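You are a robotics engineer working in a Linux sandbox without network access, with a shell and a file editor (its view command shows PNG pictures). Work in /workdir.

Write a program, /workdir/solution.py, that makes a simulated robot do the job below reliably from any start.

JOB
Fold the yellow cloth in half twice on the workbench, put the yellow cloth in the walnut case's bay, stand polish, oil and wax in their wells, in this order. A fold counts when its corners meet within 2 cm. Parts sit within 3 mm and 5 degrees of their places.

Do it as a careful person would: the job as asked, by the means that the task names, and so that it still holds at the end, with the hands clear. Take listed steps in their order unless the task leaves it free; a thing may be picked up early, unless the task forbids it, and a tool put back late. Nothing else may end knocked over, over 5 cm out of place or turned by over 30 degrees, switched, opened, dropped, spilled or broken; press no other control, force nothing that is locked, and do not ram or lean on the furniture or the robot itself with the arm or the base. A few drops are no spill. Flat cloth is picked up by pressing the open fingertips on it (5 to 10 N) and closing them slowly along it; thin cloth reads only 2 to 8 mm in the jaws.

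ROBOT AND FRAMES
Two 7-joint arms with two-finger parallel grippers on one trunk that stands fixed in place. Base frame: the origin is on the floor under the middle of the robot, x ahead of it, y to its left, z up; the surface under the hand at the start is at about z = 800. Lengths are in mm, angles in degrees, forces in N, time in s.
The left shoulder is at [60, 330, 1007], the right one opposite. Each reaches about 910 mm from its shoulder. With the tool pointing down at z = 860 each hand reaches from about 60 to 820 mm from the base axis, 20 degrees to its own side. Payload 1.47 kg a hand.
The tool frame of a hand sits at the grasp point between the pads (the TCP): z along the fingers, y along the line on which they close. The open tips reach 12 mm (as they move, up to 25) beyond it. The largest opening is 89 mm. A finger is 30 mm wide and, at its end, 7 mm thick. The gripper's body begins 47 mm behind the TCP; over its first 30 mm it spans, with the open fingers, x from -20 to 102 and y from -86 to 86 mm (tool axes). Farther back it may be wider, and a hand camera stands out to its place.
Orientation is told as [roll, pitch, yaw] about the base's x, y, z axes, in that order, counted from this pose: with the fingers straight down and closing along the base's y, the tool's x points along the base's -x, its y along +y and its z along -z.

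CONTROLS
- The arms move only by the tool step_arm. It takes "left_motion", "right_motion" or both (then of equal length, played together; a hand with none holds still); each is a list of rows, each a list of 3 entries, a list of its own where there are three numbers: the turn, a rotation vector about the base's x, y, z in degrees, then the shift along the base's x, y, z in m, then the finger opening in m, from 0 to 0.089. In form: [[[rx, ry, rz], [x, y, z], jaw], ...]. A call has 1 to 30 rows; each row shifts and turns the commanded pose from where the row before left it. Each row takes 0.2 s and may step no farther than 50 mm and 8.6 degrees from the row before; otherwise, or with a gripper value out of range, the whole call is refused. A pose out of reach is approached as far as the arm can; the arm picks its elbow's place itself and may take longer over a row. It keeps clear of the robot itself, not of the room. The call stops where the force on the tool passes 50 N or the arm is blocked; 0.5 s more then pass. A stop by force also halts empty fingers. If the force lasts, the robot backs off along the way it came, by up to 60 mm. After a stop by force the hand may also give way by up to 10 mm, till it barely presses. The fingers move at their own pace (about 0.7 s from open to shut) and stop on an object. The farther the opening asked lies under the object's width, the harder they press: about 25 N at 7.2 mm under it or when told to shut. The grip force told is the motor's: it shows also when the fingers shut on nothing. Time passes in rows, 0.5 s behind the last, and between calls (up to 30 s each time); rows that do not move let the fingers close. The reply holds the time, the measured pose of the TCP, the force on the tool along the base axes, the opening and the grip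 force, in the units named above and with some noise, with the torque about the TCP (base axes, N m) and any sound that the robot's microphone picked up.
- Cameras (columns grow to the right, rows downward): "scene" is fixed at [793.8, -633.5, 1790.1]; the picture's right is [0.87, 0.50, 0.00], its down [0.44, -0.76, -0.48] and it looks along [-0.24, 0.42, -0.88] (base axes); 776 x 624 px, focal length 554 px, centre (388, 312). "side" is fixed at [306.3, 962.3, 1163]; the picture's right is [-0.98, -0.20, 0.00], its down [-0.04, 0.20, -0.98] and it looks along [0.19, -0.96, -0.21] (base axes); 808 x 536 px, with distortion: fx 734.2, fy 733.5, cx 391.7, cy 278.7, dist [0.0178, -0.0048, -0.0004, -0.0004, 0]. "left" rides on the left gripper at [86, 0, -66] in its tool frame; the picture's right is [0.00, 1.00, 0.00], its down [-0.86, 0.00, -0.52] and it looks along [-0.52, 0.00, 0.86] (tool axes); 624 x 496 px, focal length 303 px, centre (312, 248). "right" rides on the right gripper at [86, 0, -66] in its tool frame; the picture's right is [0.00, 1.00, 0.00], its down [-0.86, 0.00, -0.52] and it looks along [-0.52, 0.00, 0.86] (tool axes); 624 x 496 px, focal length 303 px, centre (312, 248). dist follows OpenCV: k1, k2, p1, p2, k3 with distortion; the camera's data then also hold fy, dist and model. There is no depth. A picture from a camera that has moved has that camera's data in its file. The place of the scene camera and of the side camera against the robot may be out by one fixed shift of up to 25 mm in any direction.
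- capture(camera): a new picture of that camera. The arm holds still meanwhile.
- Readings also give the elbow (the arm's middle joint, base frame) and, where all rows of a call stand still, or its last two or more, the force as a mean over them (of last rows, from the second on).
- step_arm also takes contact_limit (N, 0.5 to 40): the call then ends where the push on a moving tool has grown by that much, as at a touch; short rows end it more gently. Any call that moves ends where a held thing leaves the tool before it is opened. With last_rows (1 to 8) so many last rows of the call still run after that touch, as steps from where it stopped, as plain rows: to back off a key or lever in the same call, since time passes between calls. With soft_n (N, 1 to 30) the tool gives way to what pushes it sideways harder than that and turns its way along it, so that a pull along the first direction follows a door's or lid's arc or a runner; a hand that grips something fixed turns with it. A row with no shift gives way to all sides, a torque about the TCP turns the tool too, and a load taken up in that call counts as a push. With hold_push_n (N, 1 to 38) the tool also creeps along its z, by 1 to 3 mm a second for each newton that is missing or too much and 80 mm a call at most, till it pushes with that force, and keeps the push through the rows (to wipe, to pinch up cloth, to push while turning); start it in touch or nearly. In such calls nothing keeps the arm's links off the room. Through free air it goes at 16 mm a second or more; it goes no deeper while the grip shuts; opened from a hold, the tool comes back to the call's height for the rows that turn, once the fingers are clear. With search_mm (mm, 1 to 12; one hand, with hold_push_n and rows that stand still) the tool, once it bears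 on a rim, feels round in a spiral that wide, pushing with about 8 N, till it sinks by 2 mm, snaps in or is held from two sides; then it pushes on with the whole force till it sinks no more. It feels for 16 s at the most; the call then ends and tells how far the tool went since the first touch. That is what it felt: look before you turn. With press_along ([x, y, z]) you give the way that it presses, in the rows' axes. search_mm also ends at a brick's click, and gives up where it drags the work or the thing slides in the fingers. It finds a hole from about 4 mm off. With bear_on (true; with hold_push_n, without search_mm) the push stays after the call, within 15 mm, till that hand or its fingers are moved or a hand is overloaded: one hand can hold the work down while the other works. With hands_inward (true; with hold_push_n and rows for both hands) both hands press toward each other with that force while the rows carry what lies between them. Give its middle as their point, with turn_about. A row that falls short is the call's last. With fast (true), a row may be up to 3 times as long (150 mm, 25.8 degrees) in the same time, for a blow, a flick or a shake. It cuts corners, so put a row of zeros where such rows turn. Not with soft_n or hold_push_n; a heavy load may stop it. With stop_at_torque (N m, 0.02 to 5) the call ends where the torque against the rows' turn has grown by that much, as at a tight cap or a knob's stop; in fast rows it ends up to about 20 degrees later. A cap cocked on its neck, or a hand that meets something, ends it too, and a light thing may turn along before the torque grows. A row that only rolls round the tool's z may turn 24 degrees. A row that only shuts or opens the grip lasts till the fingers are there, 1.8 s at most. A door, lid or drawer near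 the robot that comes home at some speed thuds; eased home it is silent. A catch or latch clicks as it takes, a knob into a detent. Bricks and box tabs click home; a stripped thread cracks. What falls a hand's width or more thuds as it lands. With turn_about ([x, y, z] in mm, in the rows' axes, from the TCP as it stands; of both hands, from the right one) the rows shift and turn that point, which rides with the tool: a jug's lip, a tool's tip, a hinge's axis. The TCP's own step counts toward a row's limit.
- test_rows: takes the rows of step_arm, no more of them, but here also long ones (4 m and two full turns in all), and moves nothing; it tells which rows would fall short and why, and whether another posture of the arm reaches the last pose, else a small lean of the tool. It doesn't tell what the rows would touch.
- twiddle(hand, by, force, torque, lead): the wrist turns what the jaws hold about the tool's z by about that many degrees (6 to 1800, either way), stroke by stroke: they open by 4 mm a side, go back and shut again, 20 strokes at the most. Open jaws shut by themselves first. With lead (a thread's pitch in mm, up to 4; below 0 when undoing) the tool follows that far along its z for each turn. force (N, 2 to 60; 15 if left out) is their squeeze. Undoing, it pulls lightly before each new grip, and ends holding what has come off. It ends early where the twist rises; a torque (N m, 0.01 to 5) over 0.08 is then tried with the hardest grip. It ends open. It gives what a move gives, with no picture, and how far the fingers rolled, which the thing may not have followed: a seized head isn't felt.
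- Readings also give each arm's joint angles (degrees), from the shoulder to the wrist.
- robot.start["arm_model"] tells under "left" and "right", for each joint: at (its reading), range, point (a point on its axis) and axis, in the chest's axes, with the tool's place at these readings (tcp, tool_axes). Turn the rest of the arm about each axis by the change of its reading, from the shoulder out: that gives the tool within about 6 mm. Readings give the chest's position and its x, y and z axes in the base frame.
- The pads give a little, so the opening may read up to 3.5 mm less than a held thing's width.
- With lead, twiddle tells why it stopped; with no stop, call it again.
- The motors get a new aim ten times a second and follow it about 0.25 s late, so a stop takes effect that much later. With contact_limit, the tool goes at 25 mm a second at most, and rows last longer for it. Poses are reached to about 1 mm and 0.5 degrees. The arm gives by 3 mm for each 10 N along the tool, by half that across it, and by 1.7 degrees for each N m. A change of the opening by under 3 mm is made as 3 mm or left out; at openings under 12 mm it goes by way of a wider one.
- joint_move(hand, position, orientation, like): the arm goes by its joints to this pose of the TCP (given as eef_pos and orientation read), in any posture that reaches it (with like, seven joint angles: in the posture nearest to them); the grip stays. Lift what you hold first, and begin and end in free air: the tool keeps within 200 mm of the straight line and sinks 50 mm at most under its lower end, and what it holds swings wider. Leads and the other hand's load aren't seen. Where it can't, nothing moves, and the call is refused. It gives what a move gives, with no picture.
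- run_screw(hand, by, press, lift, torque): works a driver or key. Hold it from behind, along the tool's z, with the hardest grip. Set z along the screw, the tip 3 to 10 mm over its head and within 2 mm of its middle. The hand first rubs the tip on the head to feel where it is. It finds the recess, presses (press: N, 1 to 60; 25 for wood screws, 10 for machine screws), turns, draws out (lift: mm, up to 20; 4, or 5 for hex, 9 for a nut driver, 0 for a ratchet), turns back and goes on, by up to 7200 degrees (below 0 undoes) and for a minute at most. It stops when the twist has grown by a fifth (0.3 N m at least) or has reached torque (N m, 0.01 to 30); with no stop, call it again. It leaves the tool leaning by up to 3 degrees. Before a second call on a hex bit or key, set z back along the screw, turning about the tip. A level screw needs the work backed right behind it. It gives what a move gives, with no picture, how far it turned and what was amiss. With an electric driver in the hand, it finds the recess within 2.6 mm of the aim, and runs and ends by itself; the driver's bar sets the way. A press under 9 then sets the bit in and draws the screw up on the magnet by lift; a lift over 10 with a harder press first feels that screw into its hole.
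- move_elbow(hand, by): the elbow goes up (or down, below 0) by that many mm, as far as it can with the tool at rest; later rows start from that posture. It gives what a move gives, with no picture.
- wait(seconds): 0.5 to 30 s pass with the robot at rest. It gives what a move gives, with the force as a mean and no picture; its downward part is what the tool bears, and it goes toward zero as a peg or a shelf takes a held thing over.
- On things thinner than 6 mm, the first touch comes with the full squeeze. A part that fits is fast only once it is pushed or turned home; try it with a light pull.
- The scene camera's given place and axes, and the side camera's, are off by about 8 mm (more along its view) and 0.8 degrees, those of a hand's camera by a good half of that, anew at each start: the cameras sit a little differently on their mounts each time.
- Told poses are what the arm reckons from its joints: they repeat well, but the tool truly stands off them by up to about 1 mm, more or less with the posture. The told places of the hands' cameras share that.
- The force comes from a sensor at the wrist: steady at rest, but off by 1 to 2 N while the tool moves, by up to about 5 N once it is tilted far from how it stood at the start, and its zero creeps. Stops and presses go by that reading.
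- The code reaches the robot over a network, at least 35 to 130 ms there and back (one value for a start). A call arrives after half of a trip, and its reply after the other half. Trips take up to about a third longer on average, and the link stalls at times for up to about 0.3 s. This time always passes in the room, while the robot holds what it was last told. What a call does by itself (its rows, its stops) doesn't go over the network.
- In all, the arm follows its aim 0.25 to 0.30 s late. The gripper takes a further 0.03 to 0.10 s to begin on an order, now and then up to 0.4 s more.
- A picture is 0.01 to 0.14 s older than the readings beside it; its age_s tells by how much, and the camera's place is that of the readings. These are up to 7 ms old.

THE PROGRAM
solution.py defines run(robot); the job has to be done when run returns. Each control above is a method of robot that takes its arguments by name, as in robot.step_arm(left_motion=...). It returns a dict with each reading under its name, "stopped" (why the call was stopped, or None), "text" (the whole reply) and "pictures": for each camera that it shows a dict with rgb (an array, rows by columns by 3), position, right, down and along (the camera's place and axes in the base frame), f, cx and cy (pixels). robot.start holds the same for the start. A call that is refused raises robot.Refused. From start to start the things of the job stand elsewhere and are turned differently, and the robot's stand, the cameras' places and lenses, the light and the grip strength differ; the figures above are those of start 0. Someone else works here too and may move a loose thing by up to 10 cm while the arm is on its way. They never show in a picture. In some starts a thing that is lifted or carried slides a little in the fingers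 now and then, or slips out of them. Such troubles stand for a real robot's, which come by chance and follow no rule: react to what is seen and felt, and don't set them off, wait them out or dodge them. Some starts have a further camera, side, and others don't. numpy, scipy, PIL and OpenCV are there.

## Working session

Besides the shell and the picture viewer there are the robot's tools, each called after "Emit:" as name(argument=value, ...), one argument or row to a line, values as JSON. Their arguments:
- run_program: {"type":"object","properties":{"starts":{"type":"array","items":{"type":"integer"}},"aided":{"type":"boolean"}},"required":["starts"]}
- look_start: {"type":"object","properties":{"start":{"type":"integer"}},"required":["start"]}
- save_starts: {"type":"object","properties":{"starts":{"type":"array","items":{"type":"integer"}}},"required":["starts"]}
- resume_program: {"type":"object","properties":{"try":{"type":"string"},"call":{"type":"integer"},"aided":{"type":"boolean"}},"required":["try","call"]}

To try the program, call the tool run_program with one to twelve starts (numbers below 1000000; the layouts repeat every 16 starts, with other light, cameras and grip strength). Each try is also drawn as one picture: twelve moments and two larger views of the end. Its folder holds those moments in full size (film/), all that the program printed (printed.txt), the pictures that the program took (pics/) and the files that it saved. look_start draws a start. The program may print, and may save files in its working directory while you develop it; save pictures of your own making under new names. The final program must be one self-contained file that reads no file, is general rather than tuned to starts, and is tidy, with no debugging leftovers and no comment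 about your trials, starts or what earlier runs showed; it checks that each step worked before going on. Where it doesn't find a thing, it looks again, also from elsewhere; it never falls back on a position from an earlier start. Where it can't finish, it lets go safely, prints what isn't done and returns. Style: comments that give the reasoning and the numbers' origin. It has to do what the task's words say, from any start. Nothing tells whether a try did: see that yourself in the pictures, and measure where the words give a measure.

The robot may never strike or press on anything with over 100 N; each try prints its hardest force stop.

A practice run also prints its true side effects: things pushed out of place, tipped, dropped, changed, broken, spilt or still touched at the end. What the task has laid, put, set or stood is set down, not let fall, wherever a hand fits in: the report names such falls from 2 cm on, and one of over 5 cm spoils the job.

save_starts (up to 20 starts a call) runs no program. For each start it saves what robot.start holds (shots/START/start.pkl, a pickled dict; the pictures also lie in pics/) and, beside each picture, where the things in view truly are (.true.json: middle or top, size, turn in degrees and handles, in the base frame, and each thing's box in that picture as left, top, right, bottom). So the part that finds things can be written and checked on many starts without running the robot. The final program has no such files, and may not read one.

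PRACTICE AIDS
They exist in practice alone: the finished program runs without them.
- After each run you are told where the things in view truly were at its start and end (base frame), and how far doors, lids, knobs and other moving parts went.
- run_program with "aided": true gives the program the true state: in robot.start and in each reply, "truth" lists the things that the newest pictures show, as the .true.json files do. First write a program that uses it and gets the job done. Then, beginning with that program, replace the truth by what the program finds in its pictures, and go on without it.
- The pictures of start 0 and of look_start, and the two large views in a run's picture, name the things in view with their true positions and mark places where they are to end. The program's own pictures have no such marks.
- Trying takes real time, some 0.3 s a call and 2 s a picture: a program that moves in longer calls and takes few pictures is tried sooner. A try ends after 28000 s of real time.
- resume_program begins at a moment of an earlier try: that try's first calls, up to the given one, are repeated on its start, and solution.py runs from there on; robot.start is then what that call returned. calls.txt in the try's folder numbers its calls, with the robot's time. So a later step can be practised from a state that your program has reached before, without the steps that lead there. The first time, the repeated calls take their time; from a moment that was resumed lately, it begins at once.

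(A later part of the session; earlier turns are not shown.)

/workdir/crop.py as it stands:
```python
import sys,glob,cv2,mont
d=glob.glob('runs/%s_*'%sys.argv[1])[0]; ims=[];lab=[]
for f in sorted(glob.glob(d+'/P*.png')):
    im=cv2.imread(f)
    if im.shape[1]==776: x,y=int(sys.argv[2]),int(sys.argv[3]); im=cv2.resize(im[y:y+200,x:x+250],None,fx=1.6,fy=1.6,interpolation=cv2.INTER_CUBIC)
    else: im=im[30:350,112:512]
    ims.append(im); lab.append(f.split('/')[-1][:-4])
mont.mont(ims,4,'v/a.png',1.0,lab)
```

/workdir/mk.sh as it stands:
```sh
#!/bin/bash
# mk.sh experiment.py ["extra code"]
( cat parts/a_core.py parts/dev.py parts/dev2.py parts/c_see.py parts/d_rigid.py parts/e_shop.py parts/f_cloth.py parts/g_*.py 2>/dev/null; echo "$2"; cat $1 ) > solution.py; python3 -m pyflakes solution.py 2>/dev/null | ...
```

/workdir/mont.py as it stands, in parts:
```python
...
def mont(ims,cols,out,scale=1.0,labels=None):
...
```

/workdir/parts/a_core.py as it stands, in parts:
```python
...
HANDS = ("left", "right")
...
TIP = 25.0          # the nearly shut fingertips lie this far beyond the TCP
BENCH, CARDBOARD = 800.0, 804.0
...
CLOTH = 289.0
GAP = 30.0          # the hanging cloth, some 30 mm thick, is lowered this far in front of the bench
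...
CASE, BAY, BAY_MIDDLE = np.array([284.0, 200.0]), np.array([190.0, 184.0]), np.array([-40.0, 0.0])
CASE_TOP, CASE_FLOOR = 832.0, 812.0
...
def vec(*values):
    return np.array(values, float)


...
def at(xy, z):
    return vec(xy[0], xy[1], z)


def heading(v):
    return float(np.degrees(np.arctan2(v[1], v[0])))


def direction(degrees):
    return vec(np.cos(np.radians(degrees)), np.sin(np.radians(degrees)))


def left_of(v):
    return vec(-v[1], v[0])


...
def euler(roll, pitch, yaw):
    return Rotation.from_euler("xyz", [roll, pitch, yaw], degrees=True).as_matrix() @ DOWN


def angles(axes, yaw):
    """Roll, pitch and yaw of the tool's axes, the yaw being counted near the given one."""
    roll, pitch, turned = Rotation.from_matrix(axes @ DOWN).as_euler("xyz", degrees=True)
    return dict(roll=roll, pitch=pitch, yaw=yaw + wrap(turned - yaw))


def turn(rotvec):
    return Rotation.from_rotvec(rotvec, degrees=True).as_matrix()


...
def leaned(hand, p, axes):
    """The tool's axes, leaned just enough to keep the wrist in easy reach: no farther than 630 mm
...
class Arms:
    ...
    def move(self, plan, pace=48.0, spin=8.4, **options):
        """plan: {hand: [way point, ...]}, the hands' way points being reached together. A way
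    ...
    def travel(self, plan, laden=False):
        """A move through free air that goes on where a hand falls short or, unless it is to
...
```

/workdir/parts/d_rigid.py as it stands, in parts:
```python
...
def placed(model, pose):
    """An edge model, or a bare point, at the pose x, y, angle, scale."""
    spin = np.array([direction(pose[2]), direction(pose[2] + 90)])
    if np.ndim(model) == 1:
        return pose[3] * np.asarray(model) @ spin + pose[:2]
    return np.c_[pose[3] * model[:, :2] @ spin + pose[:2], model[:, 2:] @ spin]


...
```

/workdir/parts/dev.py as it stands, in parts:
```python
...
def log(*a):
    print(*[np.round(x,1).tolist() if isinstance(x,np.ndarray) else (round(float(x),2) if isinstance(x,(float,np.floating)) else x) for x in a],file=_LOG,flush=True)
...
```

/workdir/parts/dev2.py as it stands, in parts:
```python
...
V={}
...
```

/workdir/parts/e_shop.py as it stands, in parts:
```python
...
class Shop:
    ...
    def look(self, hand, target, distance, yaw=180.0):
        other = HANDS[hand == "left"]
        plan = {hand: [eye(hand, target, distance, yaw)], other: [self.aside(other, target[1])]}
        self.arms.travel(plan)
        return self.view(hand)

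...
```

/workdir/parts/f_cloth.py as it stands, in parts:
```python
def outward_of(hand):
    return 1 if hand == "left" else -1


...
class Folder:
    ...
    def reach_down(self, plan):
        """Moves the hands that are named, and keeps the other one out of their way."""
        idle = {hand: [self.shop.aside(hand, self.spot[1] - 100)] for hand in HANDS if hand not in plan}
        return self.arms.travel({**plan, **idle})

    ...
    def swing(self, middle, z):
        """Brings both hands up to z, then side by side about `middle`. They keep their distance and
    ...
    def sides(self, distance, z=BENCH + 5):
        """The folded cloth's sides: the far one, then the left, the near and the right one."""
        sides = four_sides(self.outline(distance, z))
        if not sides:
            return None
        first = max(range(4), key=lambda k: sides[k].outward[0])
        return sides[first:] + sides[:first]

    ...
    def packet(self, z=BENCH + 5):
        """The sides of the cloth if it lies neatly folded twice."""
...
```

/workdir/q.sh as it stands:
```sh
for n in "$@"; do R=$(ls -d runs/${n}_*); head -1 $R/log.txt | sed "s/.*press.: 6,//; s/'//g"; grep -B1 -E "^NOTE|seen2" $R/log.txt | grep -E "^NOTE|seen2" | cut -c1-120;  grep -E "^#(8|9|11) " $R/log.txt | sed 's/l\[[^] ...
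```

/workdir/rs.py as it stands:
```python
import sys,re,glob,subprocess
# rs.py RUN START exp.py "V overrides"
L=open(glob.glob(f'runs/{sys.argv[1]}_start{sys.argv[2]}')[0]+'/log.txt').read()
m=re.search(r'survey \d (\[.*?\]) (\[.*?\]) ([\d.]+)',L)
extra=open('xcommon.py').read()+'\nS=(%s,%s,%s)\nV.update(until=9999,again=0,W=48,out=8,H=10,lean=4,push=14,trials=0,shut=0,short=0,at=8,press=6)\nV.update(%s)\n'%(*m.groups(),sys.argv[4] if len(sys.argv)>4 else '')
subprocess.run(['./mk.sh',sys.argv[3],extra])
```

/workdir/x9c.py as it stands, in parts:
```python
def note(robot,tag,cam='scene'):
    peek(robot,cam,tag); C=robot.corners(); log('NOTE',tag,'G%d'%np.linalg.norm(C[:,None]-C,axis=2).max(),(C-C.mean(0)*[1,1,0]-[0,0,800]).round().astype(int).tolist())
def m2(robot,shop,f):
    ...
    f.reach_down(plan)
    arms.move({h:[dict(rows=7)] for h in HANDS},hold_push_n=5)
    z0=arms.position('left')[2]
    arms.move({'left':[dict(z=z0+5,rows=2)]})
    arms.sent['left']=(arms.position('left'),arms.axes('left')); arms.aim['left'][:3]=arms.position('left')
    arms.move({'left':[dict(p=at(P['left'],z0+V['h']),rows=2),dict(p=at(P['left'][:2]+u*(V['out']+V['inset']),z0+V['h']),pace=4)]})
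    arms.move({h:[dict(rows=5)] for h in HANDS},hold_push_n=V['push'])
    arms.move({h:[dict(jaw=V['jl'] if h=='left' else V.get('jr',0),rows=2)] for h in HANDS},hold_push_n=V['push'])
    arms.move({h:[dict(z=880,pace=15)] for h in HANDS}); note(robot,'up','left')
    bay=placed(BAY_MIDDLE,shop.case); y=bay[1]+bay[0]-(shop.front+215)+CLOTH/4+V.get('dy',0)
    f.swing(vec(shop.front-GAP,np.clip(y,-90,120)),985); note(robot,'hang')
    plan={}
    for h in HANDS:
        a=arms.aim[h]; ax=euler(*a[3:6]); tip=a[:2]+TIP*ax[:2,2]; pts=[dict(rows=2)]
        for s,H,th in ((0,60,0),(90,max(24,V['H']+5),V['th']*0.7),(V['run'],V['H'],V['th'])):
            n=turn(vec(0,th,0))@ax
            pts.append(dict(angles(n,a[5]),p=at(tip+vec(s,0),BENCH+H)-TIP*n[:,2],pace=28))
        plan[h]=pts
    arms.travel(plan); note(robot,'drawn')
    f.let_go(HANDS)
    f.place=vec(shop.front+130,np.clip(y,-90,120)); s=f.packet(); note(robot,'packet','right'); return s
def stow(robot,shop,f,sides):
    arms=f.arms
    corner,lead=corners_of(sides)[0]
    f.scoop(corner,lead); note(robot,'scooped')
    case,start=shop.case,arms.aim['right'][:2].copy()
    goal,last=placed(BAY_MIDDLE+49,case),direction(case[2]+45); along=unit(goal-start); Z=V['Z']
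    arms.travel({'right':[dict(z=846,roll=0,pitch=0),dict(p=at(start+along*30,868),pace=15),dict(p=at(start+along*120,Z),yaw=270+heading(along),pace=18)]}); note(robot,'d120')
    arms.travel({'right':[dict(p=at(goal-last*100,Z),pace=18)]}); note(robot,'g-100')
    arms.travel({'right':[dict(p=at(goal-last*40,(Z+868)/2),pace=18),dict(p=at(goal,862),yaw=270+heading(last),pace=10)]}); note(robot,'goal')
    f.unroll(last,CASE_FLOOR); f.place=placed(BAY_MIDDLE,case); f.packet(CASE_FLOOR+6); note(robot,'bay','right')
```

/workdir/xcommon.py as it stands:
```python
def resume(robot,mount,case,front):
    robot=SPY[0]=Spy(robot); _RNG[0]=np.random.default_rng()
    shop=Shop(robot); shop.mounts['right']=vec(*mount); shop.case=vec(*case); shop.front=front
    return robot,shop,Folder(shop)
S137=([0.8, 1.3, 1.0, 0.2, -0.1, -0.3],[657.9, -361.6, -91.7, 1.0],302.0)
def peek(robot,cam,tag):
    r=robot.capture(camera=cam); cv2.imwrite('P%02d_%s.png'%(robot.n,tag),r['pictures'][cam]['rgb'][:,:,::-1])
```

```bash
cd /workdir && python3 - <<'E'
s=open('x9c.py').read()
s=s[:s.index('def stow(')]
s=s.replace("y=bay[1]+bay[0]-(shop.front+215)+CLOTH/4+V.get('dy',0)","y=bay[1]")
s=s.replace("; note(robot,'up','left')","").replace("; note(robot,'hang')","").replace("; note(robot,'drawn')","")
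s+='''
def tips_at(hand,spot,z,yaw):
    p=at(spot,z+TIP)
    for _ in range(3):
        p=at(spot,z)-TIP*leaned(hand,p,euler(0,0,yaw))[:,2]
    return p
def stow2(robot,shop,f,sides):
    arms=f.arms; far=sides[0]; out=far.outward; width=V['W']; mid=(far.start+far.end)/2; half=V.get('half',61)
    plan={}; yaws={h:heading(out)+180+90*outward_of(h) for h in HANDS}
    for h in HANDS:
        axes=turn(at(left_of(out)*2.5,0))@euler(0,0,yaws[h])
        p=mid+left_of(out)*half*outward_of(h)-out*(width/2-8)-23*axes[:2,2]
        plan[h]=[dict(angles(axes,yaws[h]),p=at(p,890),jaw=width),dict(z=834,pace=28)]
    log('down',f.reach_down(plan))
    arms.move({h:[dict(rows=9)] for h in HANDS},hold_push_n=V['sp'])
    arms.move({h:[dict(p=arms.aim[h][:3]-at(out*min(4*(k+1),width/2-1.5),0),jaw=max(width-8*k,0)) for k in range(width//8+2)] for h in HANDS},hold_push_n=V['sp'])
    arms.move({h:[dict(z=850,pace=12)] for h in HANDS}); note(robot,'scooped')
    case=shop.case; fwd=direction(case[2]+90); bay=placed(BAY_MIDDLE,case)
    def pt(h,s,z,**kw):
        yaw=heading(fwd)+180+90*outward_of(h)
        return dict(p=tips_at(h,bay+fwd*s+left_of(fwd)*(half*outward_of(h)),z,yaw),roll=0,pitch=0,yaw=yaw,**kw)
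    L=V['L']
    log('carry',arms.travel({h:[dict(p=arms.aim[h][:3]+at(-out*40,L-10),pace=25),pt(h,-135,BENCH+L+15,pace=35)] for h in HANDS})); note(robot,'hang')
    arms.travel({h:[pt(h,-125,BENCH+L,pace=20),pt(h,-60,BENCH+L-25,pace=20)] for h in HANDS}); note(robot,'comb')
    G=V['G']
    arms.travel({h:[pt(h,0,BENCH+52,pace=20),pt(h,G,CASE_FLOOR+22,pace=12)] for h in HANDS}); note(robot,'goal')
    arms.move({h:[pt(h,G,CASE_FLOOR+7,pace=5)] for h in HANDS},contact_limit=6)
    arms.move({h:[pt(h,G+9,CASE_FLOOR+8,jaw=22,rows=2),pt(h,G+16,CASE_FLOOR+26,pace=7),pt(h,G+50,CASE_FLOOR+26,pace=7),pt(h,G+30,900,pace=25)] for h in HANDS})
    f.place=bay; f.packet(CASE_FLOOR+6); note(robot,'bay','right')
def run(robot):
    robot,shop,f=resume(robot,*S); log(V)
    s=m2(robot,shop,f)
    if V.get('L'): stow2(robot,shop,f,s or f.sides(320))
'''
open('x10.py','w').write(s)
E
python3 rs.py 050 194 x10.py "lc=25,lo=15,out=11,ri=8,jw=32,h=0.8,inset=3,push=8,th=0,H=10,run=225,jl=0,sp=12,L=118,G=40"; cat mock.py | head -40
```

```text
import pickle,glob,os,sys,numpy as np,geo
src=open('/workdir/solution.py').read(); os.makedirs('/tmp/mock',exist_ok=True)
start=pickle.load(open(sorted(glob.glob('/workdir/shots/*/start.pkl'))[0],'rb'))
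pic=geo.load_pic(sorted(glob.glob('/workdir/runs/015_start16/pics/*right.png'))[-1])
os.chdir('/tmp/mock'); exec(src)
class Mock:
    class Refused(Exception): pass
    def __init__(s):
        s.start=start; s.st={k:v for k,v in start.items() if k!='pictures'}; s.held=4.0
        s.P={h:[vec(*start[h+'_eef_pos']),euler(*start[h+'_orientation'])] for h in HANDS}
    def reply(s): return dict(s.st,stopped=None,text='')
    def step_arm(s,**kw):
        for h in HANDS:
            R=kw.get(h+'_motion',[]); assert len(R)<=30
            for t,d,j in R:
                k=3 if kw.get('fast') else 1
                assert np.linalg.norm(t)<=8.6*k and np.linalg.norm(d)<=0.05*k and 0<=j<=0.089,(t,d,j)
                s.P[h]=[s.P[h][0]+vec(*d)*1000,turn(t)@s.P[h][1]]; s.st[h+'_gripper_width']=round(max(j*1000,s.held),1)
            s.st[h+'_eef_pos']=s.P[h][0].round(1).tolist(); s.st[h+'_orientation']=Rotation.from_matrix(s.P[h][1]@DOWN).as_euler('xyz',degrees=True).round(1).tolist()
        s.st['time']+=0.2*max(len(kw.get(h+'_motion',[])) for h in HANDS)+0.5
        return s.reply()
    def wait(s,seconds): return s.reply()
    def capture(s,camera): return dict(s.reply(),pictures={camera:pic})
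def rect(c,a,b,ang=0):
    m=np.zeros((900,900),np.uint8); G=Grid(c,449.5); d=direction(ang); e=left_of(d)
    cv2.fillPoly(m,[G.cells([vec(*c)+d*a/2*i+e*b/2*j for i,j in ((1,1),(1,-1),(-1,-1),(-1,1))]).astype(np.int32)],1); return evenly(outlines(G,m)[0])
m=Mock(); robot=SPY[0]=Spy(m); variants(robot,until=[0])
shop=Shop(robot); shop.case=vec(558,-314,-92,1); shop.front=200; shop.mounts['right']=pickle.load(open('/workdir/v/calib.pkl','rb'))['runs/015_start16']
exec(open('/workdir/'+sys.argv[1]).read())
```

Emit:
resume_program(
  try="050_start194",
  call=70,
  aided=true,
)

```text
start 194: the program ran to its end; ended at 225 s after 33 calls; force stops 0; side effects: none; picture: runs/056_start194/film.png
truly, at the start (base frame, mm): yellow cloth middle [652.0, 329.0, 820.0], its own corners [[688.0, 338.0, 801.0], [626.0, 420.0, 801.0], [705.0, 352.0, 801.0], [667.0, 214.0, 805.0]], 21% lying open; workbench top [510.0, 20.0, 802.0], turned -90.0 degrees; walnut case's bay top [622.0, -185.0, 812.0], turned -91.0 degrees; walnut case middle [621.0, -225.0, 818.0], turned -91.0 degrees; guitar polish bottle middle [691.0, -420.0, 854.0], turned -87.0 degrees; fretboard oil bottle middle [616.0, -419.0, 846.0], turned -84.0 degrees; fret wax tin middle [541.0, -418.0, 822.0], turned -91.0 degrees; drill chuck middle [700.0, -750.0, 1132.0], turned to -0.2 degrees (shut 0.0, open 360.0); plywood board middle [678.0, -751.0, 977.0], turned -91.0 degrees; drill quill middle [700.0, -750.0, 1240.0], slid to 48.6 (shut 0.0, open 60.0); grip mat middle [685.0, -765.0, 972.0], its own corners [[552.0, -560.0, 972.0], [552.0, -961.0, 972.0], [760.0, -974.0, 972.0], [850.0, -560.0, 972.0]], 100% lying open; drill press table middle [695.0, -757.0, 954.0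], slid to 0.0 (shut 0.0, open 40.0)
truly, at the end (base frame, mm): yellow cloth middle [652.0, -198.0, 819.0], its own corners [[578.0, -135.0, 815.0], [586.0, -132.0, 813.0], [565.0, -154.0, 816.0], [569.0, -150.0, 814.0]], 24% lying open; workbench top [510.0, 20.0, 802.0], turned -90.0 degrees; walnut case's bay top [622.0, -185.0, 812.0], turned -91.0 degrees; walnut case middle [621.0, -225.0, 818.0], turned -91.0 degrees; guitar polish bottle middle [691.0, -420.0, 854.0], turned -87.0 degrees; fretboard oil bottle middle [616.0, -419.0, 846.0], turned -84.0 degrees; fret wax tin middle [541.0, -418.0, 822.0], turned -91.0 degrees; cardboard sheet middle [683.0, -145.0, 802.0], turned -90.0 degrees; steel threaded insert middle [768.0, -277.0, 810.0], turned -71.0 degrees; brass threaded insert middle [800.0, -192.0, 810.0], turned -71.0 degrees; pencil middle [821.0, -57.0, 808.0], turned -83.0 degrees; long hex key middle [767.0, -412.0, 814.0], turned -13.0 degrees; black neck bolt middle [799.0, 113.0, 840.0], turned -99.0 degrees; maple offcut middle [925.0, -185.0, 809.0], turned -97.0 degrees; mahogany trial block middle [799.0, 113.0, 818.0], turned -99.0 degrees
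truly, parts that move: drill chuck turns from 0 (shut) to 360 (open) degrees: -0.2 at the start, -0.2 to -0.2 on the way, -0.2 at the end; drill quill slides from 0 (shut) to 60 (open) mm: 48.6 at the start, 48.6 to 48.6 on the way, 48.6 at the end; drill press table slides from 0 (shut) to 40 (open) mm: 0 at the start, 0 to 0 on the way, 0 at the end; vise jaw slides from 0 (shut) to 90 (open) mm: 80 at the start, 80 to 80 on the way, 80 at the end; vise handle turns from 0 (shut) to 8100 (open) degrees: 7200 at the start, 7200 to 7200 on the way, 7200 at the end
```

```bash
cd /workdir && ./q.sh 056 | cut -c1-170; grep -E "^(down|carry)" runs/056*/log.txt; python3 crop.py 056 300 130
```

```text
 lc: 25, lo: 15, ri: 8, jw: 32, h: 0.8, inset: 3, th: 0, run: 225, jl: 0, sp: 12, L: 118, G: 40}
seen2 [130, 163, 167, 136] [7, 2, 12, 18] [4, 3, 20, 13] 0
NOTE packet G41 [[0, 12, 1], [12, 11, 1], [-17, -18, 1], [5, -6, 1]]
NOTE scooped G39 [[3, 13, 1], [12, 11, 1], [-17, -16, 1], [3, -7, 1]]
NOTE hang G45 [[-1, 19, 33], [1, 11, 32], [0, -15, 6], [-1, -14, 2]]
NOTE comb G44 [[10, 20, 6], [12, 9, 6], [-13, -18, 1], [-9, -12, 1]]
NOTE goal G33 [[8, 14, 13], [13, 9, 12], [-11, -13, 16], [-10, -10, 15]]
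seen2 [142, 142, 158, 126] [2, 1, 1, 8] [9, 0, 17, 10] 8
NOTE bay G30 [[4, 8, 15], [12, 11, 13], [-10, -11, 16], [-6, -7, 14]]
#8 t=177.0(8s)  F[-1.5, 1.8, 9.4] w2.0 g28|  F[-0.3, 0.4, 8.5] w2.3 g28| 
#9 t=178.4(8s)  F[-0.2, -0.1, 0.2] w2.0 g28|  F[1.0, 0.2, 0.6] w2.3 g28| 
#11 t=186.1(23s)  F[-0.3, -0.3, -0.1] w2.0 g28|  F[-0.7, 0.1, -0.5] w2.0 g28| 
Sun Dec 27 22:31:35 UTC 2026
down True
carry True
```

View /workdir/v/a.png

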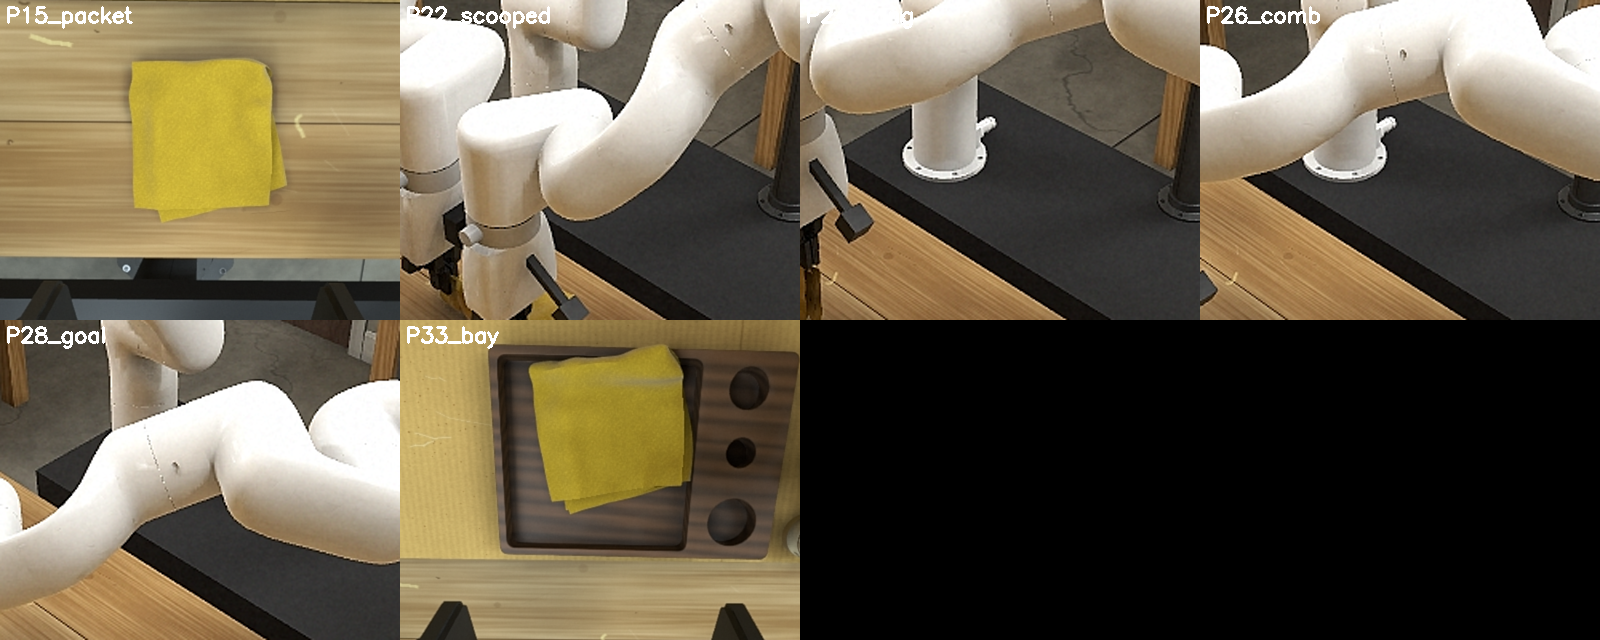

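```bash
cd /workdir && cut -c1-230 runs/056*/log.txt | sed -n '2,20p'; ls runs/056*/film
```

```text
#1 t=163.3(1s) l[330.1, 350.0, 1079.5] [0, 0, -90] F[-0.5, 0.2, 0.1] w36.0 g0| r[290.6, 19.9, 1115.5] [0, 17, 180] F[-0.9, -0.4, -1.2] w88.4 g0| 
#2 cap right [[318, -144, 802], [319, -140, 801], [320, 158, 801], [317, 151, 801]] 0.51 813.0
  dist 10:4 32:7
seen1 [288, 143, 298, 144] [3, 1, 1, 0] [2, 2, 4, 5] 0
#3 t=168.0(6s) l[305.3, 4.4, 834.2] [0, 25, -179] F[-0.1, 0.3, 0.2] w33.1 g0| r[445.8, 6.5, 834.0] [0, -15, -179] F[1.1, -0.1, 0.6] w32.0 g0| 
#4 t=170.6(7s) l[308.0, 4.0, 828.6] [0, 25, -179] F[-0.3, -0.5, 2.6] w31.2 g0| r[444.3, 6.5, 828.8] [0, -15, -179] F[0.2, -0.4, 5.7] w32.0 g0| 
#5 t=171.6(3s) l[307.7, 4.4, 836.0] [0, 25, -179] F[-0.5, 0.1, 0.1] w31.6 g0| 
#6 t=173.4(5s) l[322.3, 4.7, 830.0] [0, 25, -179] F[-0.9, -0.3, 0.4] w31.6 g0| 
#7 t=175.0(5s) l[324.8, 3.4, 829.3] [0, 25, -179] F[-1.6, -0.3, 7.6] w31.6 g0| r[444.1, 6.9, 828.7] [0, -15, -179] F[0.7, -1.2, 8.7] w32.4 g1| 
#8 t=177.0(8s) l[325.0, 3.6, 828.7] [0, 25, -179] F[-1.5, 1.8, 9.4] w2.0 g28| r[444.2, 8.1, 828.7] [-1, -15, -179] F[-0.3, 0.4, 8.5] w2.3 g28| 
#9 t=178.4(8s) l[324.0, 5.1, 882.3] [0, 25, -179] F[-0.2, -0.1, 0.2] w2.0 g28| r[443.2, 6.8, 880.3] [0, -15, -179] F[1.0, 0.2, 0.6] w2.3 g28| 
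#10 t=182.4(23s) l[224.3, -29.7, 984.9] [0, 25, 90] F[-0.1, 0.3, -0.2] w2.0 g28| r[221.6, -150.9, 984.2] [0, -15, 90] F[-0.4, 0.2, -1.1] w2.0 g27| 
#11 t=186.1(23s) l[450.1, -29.7, 832.0] [0, 25, 90] F[-0.3, -0.3, -0.1] w2.0 g28| r[447.2, -150.8, 834.2] [0, -15, 90] F[-0.7, 0.1, -0.5] w2.0 g28| 
#12 t=187.8(7s) l[448.7, -29.6, 907.1] [0, 25, 90] F[-0.2, 0.2, 0.2] w36.0 g0| r[446.8, -150.6, 909.4] [0, -15, 90] F[-0.1, 0.2, -1.1] w36.0 g0| 
#13 t=191.7(4s) l[330.8, 239.5, 1080.6] [0, 0, 90] F[-0.7, -0.2, -0.2] w36.0 g0| r[318.9, -90.5, 1036.3] [0, 17, 180] F[-0.8, -0.3, -1.0] w88.8 g0| 
#14 cap right [[310, -20, 801], [322, -21, 801], [293, -50, 801], [315, -38, 801]] 0.27 826.0
  dist 10:12 20:34 21:41 30:18 31:18 32:25
seen2 [130, 163, 167, 136] [7, 2, 12, 18] [4, 3, 20, 13] 0
REJECT
00_159s.png
01_168s.png
02_177s.png
03_188s.png
04_199s.png
05_210s.png
06_210s.png
07_210s.png
08_213s.png
09_214s.png
10_217s.png
11_225s.png
```

```bash
cd /workdir && cat an11.py && python3 an11.py 049 050 2>&1 | cut -c1-200 | head -50; sed -n '/def fold_again/,/def stow/p' old/f_cloth_048.py
```

```text
import sys,glob,re,ast,numpy as np
def corners(l):
    m=re.search(r'cap \w+ (\[\[.*?\]\]) ([\d.]+) ([\d.]+)',l); return np.array(ast.literal_eval(m.group(1)),float) if m else None
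for r in sys.argv[1:]:
  for d in sorted(glob.glob(f'runs/{r}_start*')):
    L=open(d+'/log.txt').read().split('\n'); C=None; order=None
    for l in L:
        c=corners(l)
        if c is not None: C=c
        if l.startswith('seen2'):
            G=np.linalg.norm(C[:,None]-C,axis=2).max()
            if G>45: order=None; continue
            if C[:,2].min()<809: order=np.argsort(C[:,2],kind='stable')
            if order is None: continue
            a=np.radians(int(l.split()[-1])); R=np.array([[np.cos(a),np.sin(a)],[-np.sin(a),np.cos(a)]])
            P=(C[order,:2]-C[:,:2].mean(0))@R.T
            print(d[5:8],d[-3:],'bay ' if C[:,2].min()>=809 else 'bench',order,' '.join('(%d,%d,%d)'%(*p,z-800) for p,z in zip(P.round(),C[order,2])),'G%d'%G,re.sub(r'[, ]+',' ',l[6:]))
049 176 bench [1 2 3 0] (-6,-6,1) (-2,-2,1) (12,2,1) (-3,6,4) G19 [144 150 149 147] [1 0 1 0] [1 2 5 3] 0
049 176 bay  [1 2 3 0] (-9,-4,30) (0,1,37) (15,7,42) (-6,-4,33) G28 [147 148 157 144] [3 7 1 2] [6 7 13 5] -18
049 179 bench [0 2 3 1] (4,2,1) (-16,-8,1) (9,1,2) (4,5,6) G25 [147 160 149 150] [1 1 1 2] [3 3 12 2] 1
049 179 bay  [0 2 3 1] (2,6,12) (-10,-10,17) (4,4,14) (4,0,20) G21 [142 164 159 139] [2 0 0 1] [7 2 16 2] 0
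049 180 bench [3 2 1 0] (6,1,1) (-2,-1,2) (-2,0,7) (-2,-1,8) G11 [144 148 146 145] [1 0 1 0] [1 3 0 10] 0
049 180 bay  [3 2 1 0] (2,1,13) (0,0,13) (-1,1,20) (0,-2,19) G7 [146 150 142 145] [3 0 2 2] [6 6 0 7] 0
049 183 bench [0 1 2 3] (-3,-1,1) (-3,-2,1) (8,2,1) (-2,0,8) G12 [145 144 145 148] [0 2 0 0] [2 5 1 3] 0
049 183 bay  [0 1 2 3] (-3,-5,14) (-4,6,13) (4,11,12) (3,-11,16) G22 [139 154 156 143] [8 1 2 2] [10 8 6 10] -7
050 185 bench [2 3 0 1] (10,4,1) (-3,-1,6) (-2,-2,7) (-4,0,11) G17 [140 147 149 146] [1 0 0 0] [1 1 4 2] 1
050 185 bay  [2 3 0 1] (7,15,15) (-2,6,27) (-4,-8,18) (-1,-14,20) G30 [141 150 163 142] [5 1 1 0] [6 7 7 6] -10
050 186 bench [1 2 3 0] (6,-4,1) (-3,1,1) (-4,-3,2) (1,5,5) G10 [139 133 152 153] [6 2 1 0] [3 0 5 7] 6
050 186 bay  [1 2 3 0] (5,2,32) (0,0,35) (-3,-2,34) (-1,1,37) G9 [143 147 151 147] [5 2 1 1] [6 8 7 3] -18
    def fold_again(self):
        """Carries the right end of the folded cloth over onto its left end. Tells whether it got that far."""
        arms = self.arms
        for _ in range(3 + V['trials']):
            sides = self.folded(1)
            if not sides:
                V['trials'] = 0  #D
                return False
            last, first = sides[1], sides[3]
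            a, b, inward = unit(first.end - first.start), unit(last.start - last.end), last.outward
            hems = {"left": first.end - a * 26, "right": first.start + a * 15}
            goals = {"left": last.start - b * 26, "right": last.end + b * 15}
            log('M2', {'v_': '%g,%g' % (V['lean'], V['push'])})  #D
            yaw = heading(first.outward) + 90
            got = self.scoop(hems, -first.outward, {"left": 180 + yaw, "right": 360 + yaw})
            if V['trials']: V['trials'] -= 1; got = False  #D
            if got:
                break
            self.unroll(HANDS, first.outward)
        else:
            return False
        way = {hand: goals[hand] - hems[hand] - inward * (2 * (V['W'] - V['out']) + V['short']) for hand in HANDS}
        arms.move({hand: [dict(p=at(arms.aim[hand][:2] + way[hand] * (1 - np.cos(t)) / 2, REST + V['H'] + up + 78 * np.sin(t)), pace=20)
                          for t in np.radians([35, 60, 90, 120, 150, 180])] for hand, up in zip(HANDS, (5, 0))})
        self.unroll(HANDS, inward)
        self.place = (last.start + last.end) / 2 - inward * CLOTH / 4
        log('FOLD2'); self.shop.robot.capture(camera='right')  #D
        arms.move({hand: [dict(p=at(arms.aim[hand][:2] + way[hand] * 0 - inward * (V['W'] + 14 - (V['W'] - V['out']) - V['short'] + V['at']), 870), jaw=0, pace=30),
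                          dict(z=838, pace=15)] for hand in HANDS})
        arms.move({hand: [dict(rows=8)] for hand in HANDS}, hold_push_n=V['press'])
        arms.move({hand: [dict(z=900, pace=30)] for hand in HANDS})
        log('PRESSED')  #D
        return True

    def stow(self):
```

```bash
cd /workdir && cut -c1-210 runs/056*/log.txt | sed -n '22,52p' | grep -v dist; python3 - <<'E'
import cv2,glob,mont
fs=sorted(glob.glob('/workdir/runs/056*/film/*.png'))
ims=[cv2.imread(f) for f in fs]; print(ims[0].shape)
mont.mont([ims[i] for i in (2,4,5,8,9,10)],3,'v/a.png',0.8,[fs[i][-11:-4] for i in (2,4,5,8,9,10)])
E
```

```text
NOTE packet G41 [[0, 12, 1], [12, 11, 1], [-17, -18, 1], [5, -6, 1]]
#16 t=192.8(1s) l[330.2, 229.1, 1080.5] [0, 0, 90] F[0.1, 0.2, 0.3] w36.0 g0| r[310.1, -100.6, 1036.5] [0, 17, 180] F[-0.8, -0.5, -1.5] w88.8 g0| 
#17 cap right [[310, -20, 801], [322, -21, 801], [293, -50, 801], [315, -38, 801]] 0.27 826.0
#18 t=199.0(11s) l[440.7, -30.6, 835.5] [-2, 0, -90] F[-0.3, -0.1, 0.2] w48.0 g0| r[437.3, -151.2, 833.1] [2, 0, 90] F[0.0, -0.3, -0.3] w47.2 g0| 
down True
#19 t=201.5(12s) l[441.2, -31.3, 824.1] [-2, 0, -90] F[-1.9, 1.7, 12.0] w48.8 g2| r[438.2, -151.2, 823.8] [2, 0, 90] F[-1.8, -2.6, 12.4] w48.4 g3| 
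#20 t=208.5(43s) l[420.8, -33.1, 828.1] [-2, 0, -90] F[1.2, 0.4, 11.6] w5.2 g18| r[417.6, -150.5, 826.7] [2, 0, 90] F[-0.8, -0.9, 12.8] w3.6 g8| 
#21 t=209.7(9s) l[417.0, -30.5, 848.5] [-3, 0, -90] F[-0.1, -0.6, 0.3] w2.9 g28| r[413.6, -151.1, 850.9] [2, 0, 90] F[-0.2, 1.0, -0.7] w3.6 g7| 
#22 cap scene [[317, -15, 801], [326, -17, 801], [297, -44, 801], [317, -35, 801]] 0.21 855.0
NOTE scooped G39 [[3, 13, 1], [12, 11, 1], [-17, -16, 1], [3, -7, 1]]
#23 t=212.5(17s) l[486.5, -122.2, 956.1] [0, 0, -91] F[-0.7, -1.8, 0.3] w2.9 g28| r[484.0, -244.2, 958.4] [0, 0, 89] F[-0.3, 2.1, -1.1] w3.6 g7| 
carry True
#24 cap scene [[481, -113, 833], [483, -121, 832], [482, -147, 806], [481, -146, 802]] 0.07 962.0
NOTE hang G45 [[-1, 19, 33], [1, 11, 32], [0, -15, 6], [-1, -14, 2]]
#25 t=214.4(10s) l[561.6, -123.3, 916.5] [0, 0, -91] F[-0.4, -1.5, 0.3] w2.9 g27| r[559.0, -245.3, 918.6] [0, 0, 89] F[-0.5, 1.3, -0.9] w3.6 g7| 
#26 cap scene [[505, -110, 806], [507, -121, 806], [482, -148, 801], [486, -142, 801]] 0.14 923.0
NOTE comb G44 [[10, 20, 6], [12, 9, 6], [-13, -18, 1], [-9, -12, 1]]
#27 t=216.7(15s) l[657.3, -121.6, 857.4] [9, -7, -92] F[-0.2, -1.3, 0.4] w2.9 g27| r[658.5, -246.7, 859.9] [0, 0, 89] F[-0.1, 1.1, -0.6] w3.6 g7| 
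#28 cap scene [[564, -108, 813], [569, -113, 812], [545, -135, 816], [546, -132, 815]] 0.21 864.0
NOTE goal G33 [[8, 14, 13], [13, 9, 12], [-11, -13, 16], [-10, -10, 15]]
#29 t=218.0(7s) l[657.3, -122.6, 846.0] [10, -7, -92] F[-1.0, -0.9, 4.8] w2.9 g28| r[658.8, -246.8, 846.0] [0, 0, 89] F[0.1, 0.7, 0.2] w3.6 g7| 
#30 t=221.4(18s) l[683.7, -121.1, 922.0] [16, -11, -93] F[-0.5, -0.2, 0.9] w21.6 g0| r[687.8, -247.7, 926.6] [0, 0, 89] F[-0.1, 0.4, -0.4] w21.6 g0| 
#31 t=224.6(4s) l[328.5, 199.7, 1077.3] [0, 0, -91] F[-0.4, -0.1, 0.3] w21.6 g0| r[556.3, -184.9, 1050.6] [0, 17, 180] F[-0.8, 0.0, -1.3] w88.8 g0| 
#32 cap right [[578, -135, 815], [586, -132, 813], [565, -154, 816], [569, -150, 814]] 0.24 855.0
seen2 [142, 142, 158, 126] [2, 1, 1, 8] [9, 0, 17, 10] 8
REJECT
#33 cap right [[578, -135, 815], [586, -132, 813], [565, -154, 816], [569, -150, 814]] 0.24 855.0
NOTE bay G30 [[4, 8, 15], [12, 11, 13], [-10, -11, 16], [-6, -7, 14]]
(400, 640, 3)
```

View /workdir/v/a.png

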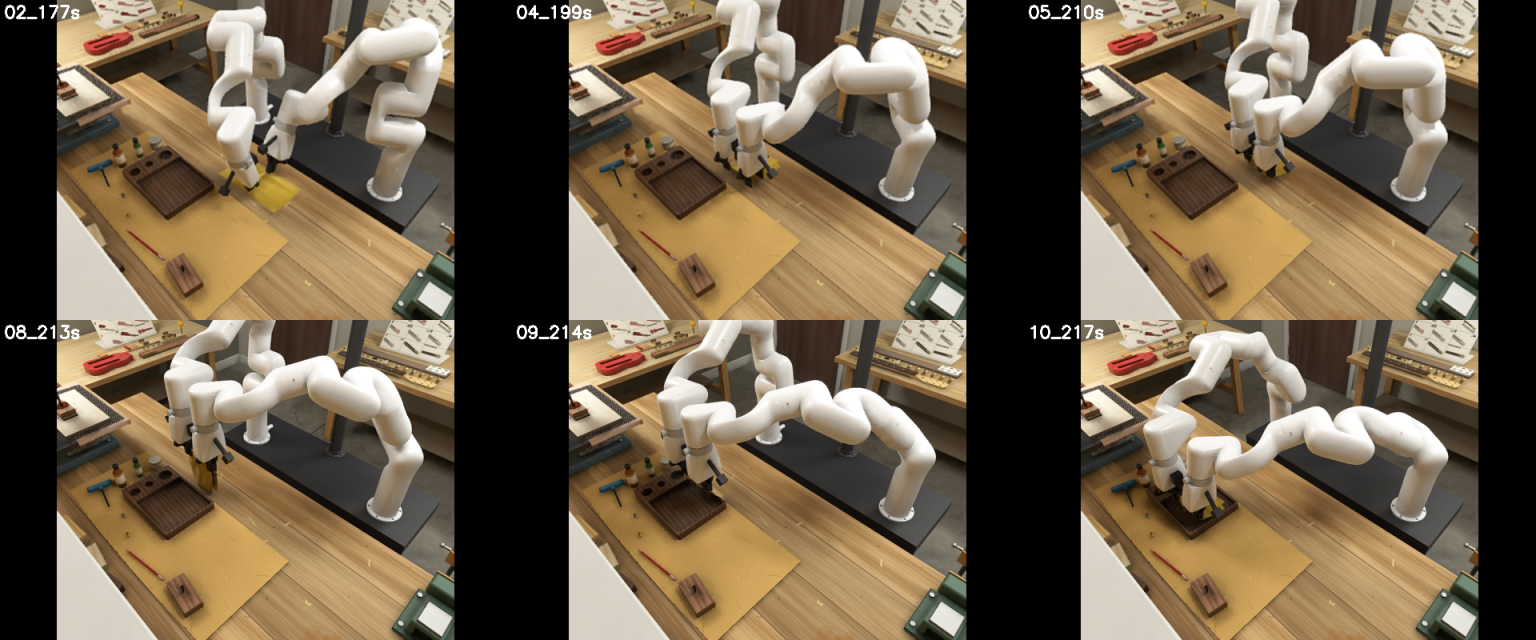

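```bash
cd /workdir && python3 - <<'E'
s=open('x10.py').read()
a=s.index("    arms.move({h:[pt(h,G+9,"); b=s.index("    f.place=bay;")
s=s[:a]+'''    arms.move({h:[dict(p=arms.aim[h][:3]+at(fwd*16,2),jaw=36,rows=4),dict(z=900,pace=25)] for h in HANDS})
'''+s[b:]
s=s.replace("arms.move({h:[dict(z=880,pace=15)] for h in HANDS})","arms.move({h:[dict(z=880,pace=15)] for h in HANDS}); note(robot,'up','left')")
s=s.replace("f.swing(vec(shop.front-GAP,np.clip(y,-90,120)),985)","f.swing(vec(shop.front-GAP,np.clip(y,-90,120)),985); note(robot,'hang','right')")
s=s.replace("note(robot,'scooped')","note(robot,'scooped','right')").replace("; note(robot,'comb')","").replace("note(robot,'goal')","note(robot,'goal','right')").replace("}));"+" note(robot,'hang')","})); note(robot,'hang2','right')")
open('x10.py','w').write(s)
E
python3 rs.py 050 194 x10.py "lc=25,lo=15,out=11,ri=8,jw=46,h=1.2,inset=3,push=8,th=0,H=12,run=225,jl=0,sp=12,L=118,G=38"
```

```text
(no output)
```

Emit:
resume_program(
  try="050_start194",
  call=70,
  aided=true,
)

```text
start 194: the program ran to its end; ended at 221 s after 32 calls; force stops 0; side effects: none; picture: runs/057_start194/film.png
truly, at the start (base frame, mm): yellow cloth middle [652.0, 329.0, 820.0], its own corners [[688.0, 338.0, 801.0], [626.0, 420.0, 801.0], [705.0, 352.0, 801.0], [667.0, 214.0, 805.0]], 21% lying open; workbench top [510.0, 20.0, 802.0], turned -90.0 degrees; walnut case's bay top [622.0, -185.0, 812.0], turned -91.0 degrees; walnut case middle [621.0, -225.0, 818.0], turned -91.0 degrees; guitar polish bottle middle [691.0, -420.0, 854.0], turned -87.0 degrees; fretboard oil bottle middle [616.0, -419.0, 846.0], turned -84.0 degrees; fret wax tin middle [541.0, -418.0, 822.0], turned -91.0 degrees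; drill chuck middle [700.0, -750.0, 1132.0], turned to -0.2 degrees (shut 0.0, open 360.0); plywood board middle [678.0, -751.0, 977.0], turned -91.0 degrees; drill quill middle [700.0, -750.0, 1240.0], slid to 48.6 (shut 0.0, open 60.0); grip mat middle [685.0, -765.0, 972.0], its own corners [[552.0, -560.0, 972.0], [552.0, -961.0, 972.0], [760.0, -974.0, 972.0], [850.0, -560.0, 972.0]], 100% lying open; drill press table middle [695.0, -757.0, 954.0], slid to 0.0 (shut 0.0, open 40.0)
truly, at the end (base frame, mm): yellow cloth middle [617.0, -188.0, 816.0], its own corners [[544.0, -122.0, 816.0], [534.0, -138.0, 813.0], [538.0, -127.0, 814.0], [548.0, -121.0, 813.0]], 25% lying open; workbench top [510.0, 20.0, 802.0], turned -90.0 degrees; walnut case's bay top [622.0, -185.0, 812.0], turned -91.0 degrees; walnut case middle [621.0, -225.0, 818.0], turned -91.0 degrees; guitar polish bottle middle [691.0, -420.0, 854.0], turned -87.0 degrees; fretboard oil bottle middle [616.0, -419.0, 846.0], turned -84.0 degrees; fret wax tin middle [541.0, -418.0, 822.0], turned -91.0 degrees; cardboard sheet middle [683.0, -145.0, 802.0], turned -90.0 degrees; steel threaded insert middle [768.0, -277.0, 810.0], turned -71.0 degrees; brass threaded insert middle [800.0, -192.0, 810.0], turned -71.0 degrees; pencil middle [821.0, -57.0, 808.0], turned -83.0 degrees; long hex key middle [767.0, -412.0, 814.0], turned -13.0 degrees; black neck bolt middle [799.0, 113.0, 840.0], turned -99.0 degrees; maple offcut middle [925.0, -185.0, 809.0], turned -97.0 degrees; mahogany trial block middle [799.0, 113.0, 818.0], turned -99.0 degrees
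truly, parts that move: drill chuck turns from 0 (shut) to 360 (open) degrees: -0.2 at the start, -0.2 to -0.2 on the way, -0.2 at the end; drill quill slides from 0 (shut) to 60 (open) mm: 48.6 at the start, 48.6 to 48.6 on the way, 48.6 at the end; drill press table slides from 0 (shut) to 40 (open) mm: 0 at the start, 0 to 0 on the way, 0 at the end; vise jaw slides from 0 (shut) to 90 (open) mm: 80 at the start, 80 to 80 on the way, 80 at the end; vise handle turns from 0 (shut) to 8100 (open) degrees: 7200 at the start, 7200 to 7200 on the way, 7200 at the end
```

```bash
cd /workdir && ./q.sh 057 | cut -c1-170; python3 crop.py 057 300 130
```

```text
 lc: 25, lo: 15, ri: 8, jw: 46, h: 1.2, inset: 3, th: 0, run: 225, jl: 0, sp: 12, L: 118, G: 38}
NOTE up G222 [[0, -110, 3], [-1, -106, 1], [1, 112, 1], [-1, 104, 1]]
NOTE hang G24 [[-16, -1, 30], [3, 2, 22], [4, 3, 21], [8, -4, 33]]
seen2 [141, 149, 150, 145] [1, 1, 0, 0] [0, 2, 4, 2] -2
NOTE packet G17 [[-3, 3, 3], [-4, 0, 1], [-5, -4, 1], [12, 1, 1]]
NOTE scooped G16 [[0, 2, 4], [-5, -2, 2], [-5, -4, 1], [10, 3, 1]]
NOTE hang2 G37 [[-21, 11, 20], [2, -11, 2], [9, -2, 1], [10, 1, 1]]
NOTE goal G23 [[7, 9, 15], [-6, -11, 14], [-3, -1, 14], [2, 3, 13]]
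seen2 [144, 156, 145, 133] [2, 0, 2, 4] [2, 5, 9, 2] 0
NOTE bay G22 [[3, 5, 16], [-7, -11, 13], [-3, 0, 14], [7, 6, 13]]
#8 t=180.1(34s)  F[-1.6, -0.5, 8.2] w2.3 g28|  F[0.9, 0.2, 6.7] w4.8 g4| 
#9 t=181.5(9s)  F[-0.5, 0.1, 0.0] w2.3 g28|  F[0.9, 0.2, 0.8] w2.9 g28| 
#11 t=185.6(32s)  F[-0.6, -0.1, 0.0] w2.3 g28|  F[-0.5, 0.2, -1.0] w2.9 g28| 
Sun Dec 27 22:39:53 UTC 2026
```

View /workdir/v/a.png

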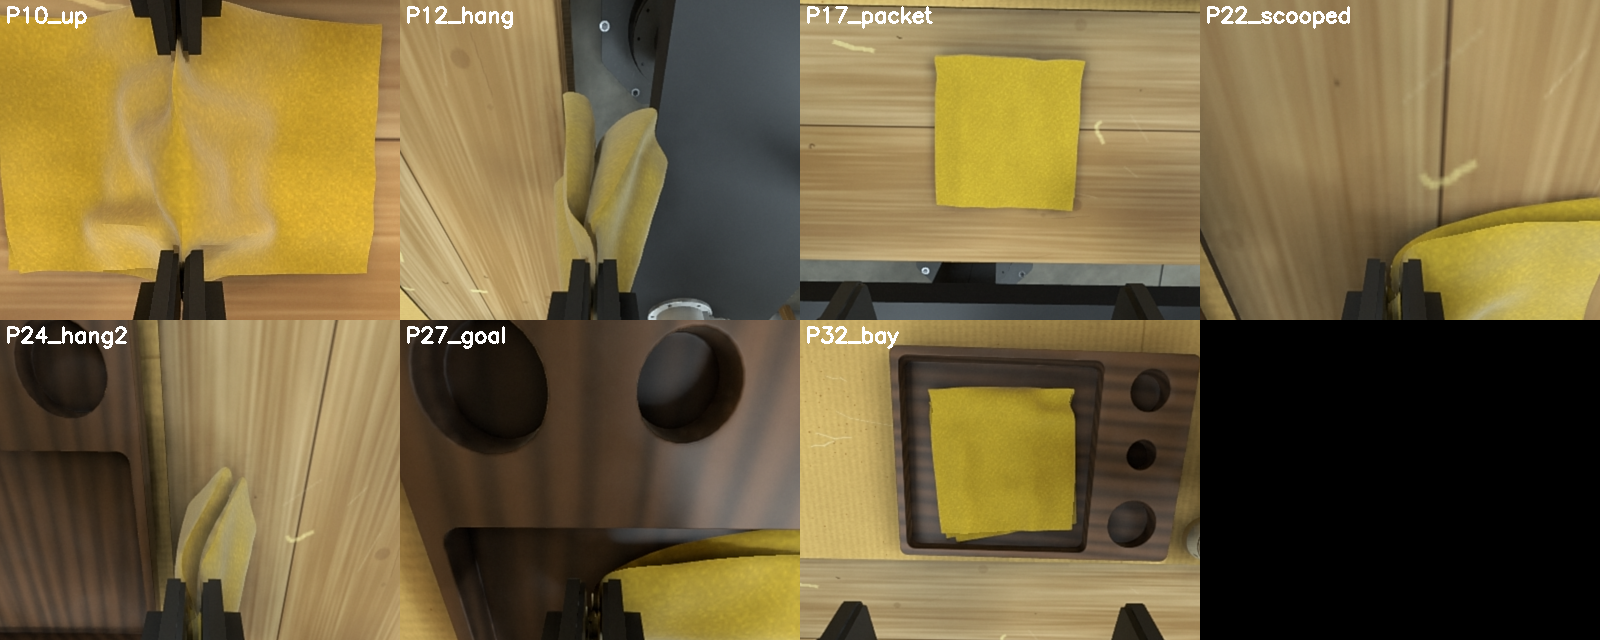

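```bash
cd /workdir && python3 - <<'E'
s=open('x10.py').read()
a=s.index("    arms.move({h:[dict(p=arms.aim[h][:3]-at(out*min("); b=s.index("    arms.move({h:[dict(z=850")
s=s[:a]+'''    plan={}
    for h in HANDS:
        p0=arms.aim[h][:3].copy(); pts=[]
        for k in range(width//8+2):
            lean=min(V['l0']+V['dl']*k,8); axes=turn(at(left_of(out)*lean,0))@euler(0,0,yaws[h])
            pts.append(dict(angles(axes,yaws[h]),p=p0-at(out*(min(4*(k+1),width/2-1.5)-23*np.radians(lean-V['l0'])),0),jaw=max(width-8*k,0)))
        plan[h]=pts
    arms.move(plan,hold_push_n=V['sp'])
'''+s[b:]
s=s.replace("left_of(out)*2.5,0","left_of(out)*V['l0'],0")
s=s.replace("BENCH+L+15,pace=35","BENCH+L+35,pace=35").replace("note(robot,'scooped','right')","note(robot,'scooped','left')").replace("note(robot,'hang2','right')","note(robot,'hang2','left')").replace("note(robot,'goal','right')","note(robot,'goal','left')")
s=s.replace("; note(robot,'up','left')","").replace("; note(robot,'hang','right')","")
s=s.replace("    plan={}; yaws=","    v=shop.look('left',at(far.end,805),170,250); peek(robot,'left','low')\n    plan={}; yaws=") if 0 else s
open('x10.py','w').write(s)
E
python3 rs.py 050 194 x10.py "lc=25,lo=15,out=11,ri=8,jw=46,h=1.2,inset=3,push=8,th=0,H=12,run=225,jl=0,sp=12,L=118,G=42,W=56,l0=2.8,dl=0.9"
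```

```text
(no output)
```

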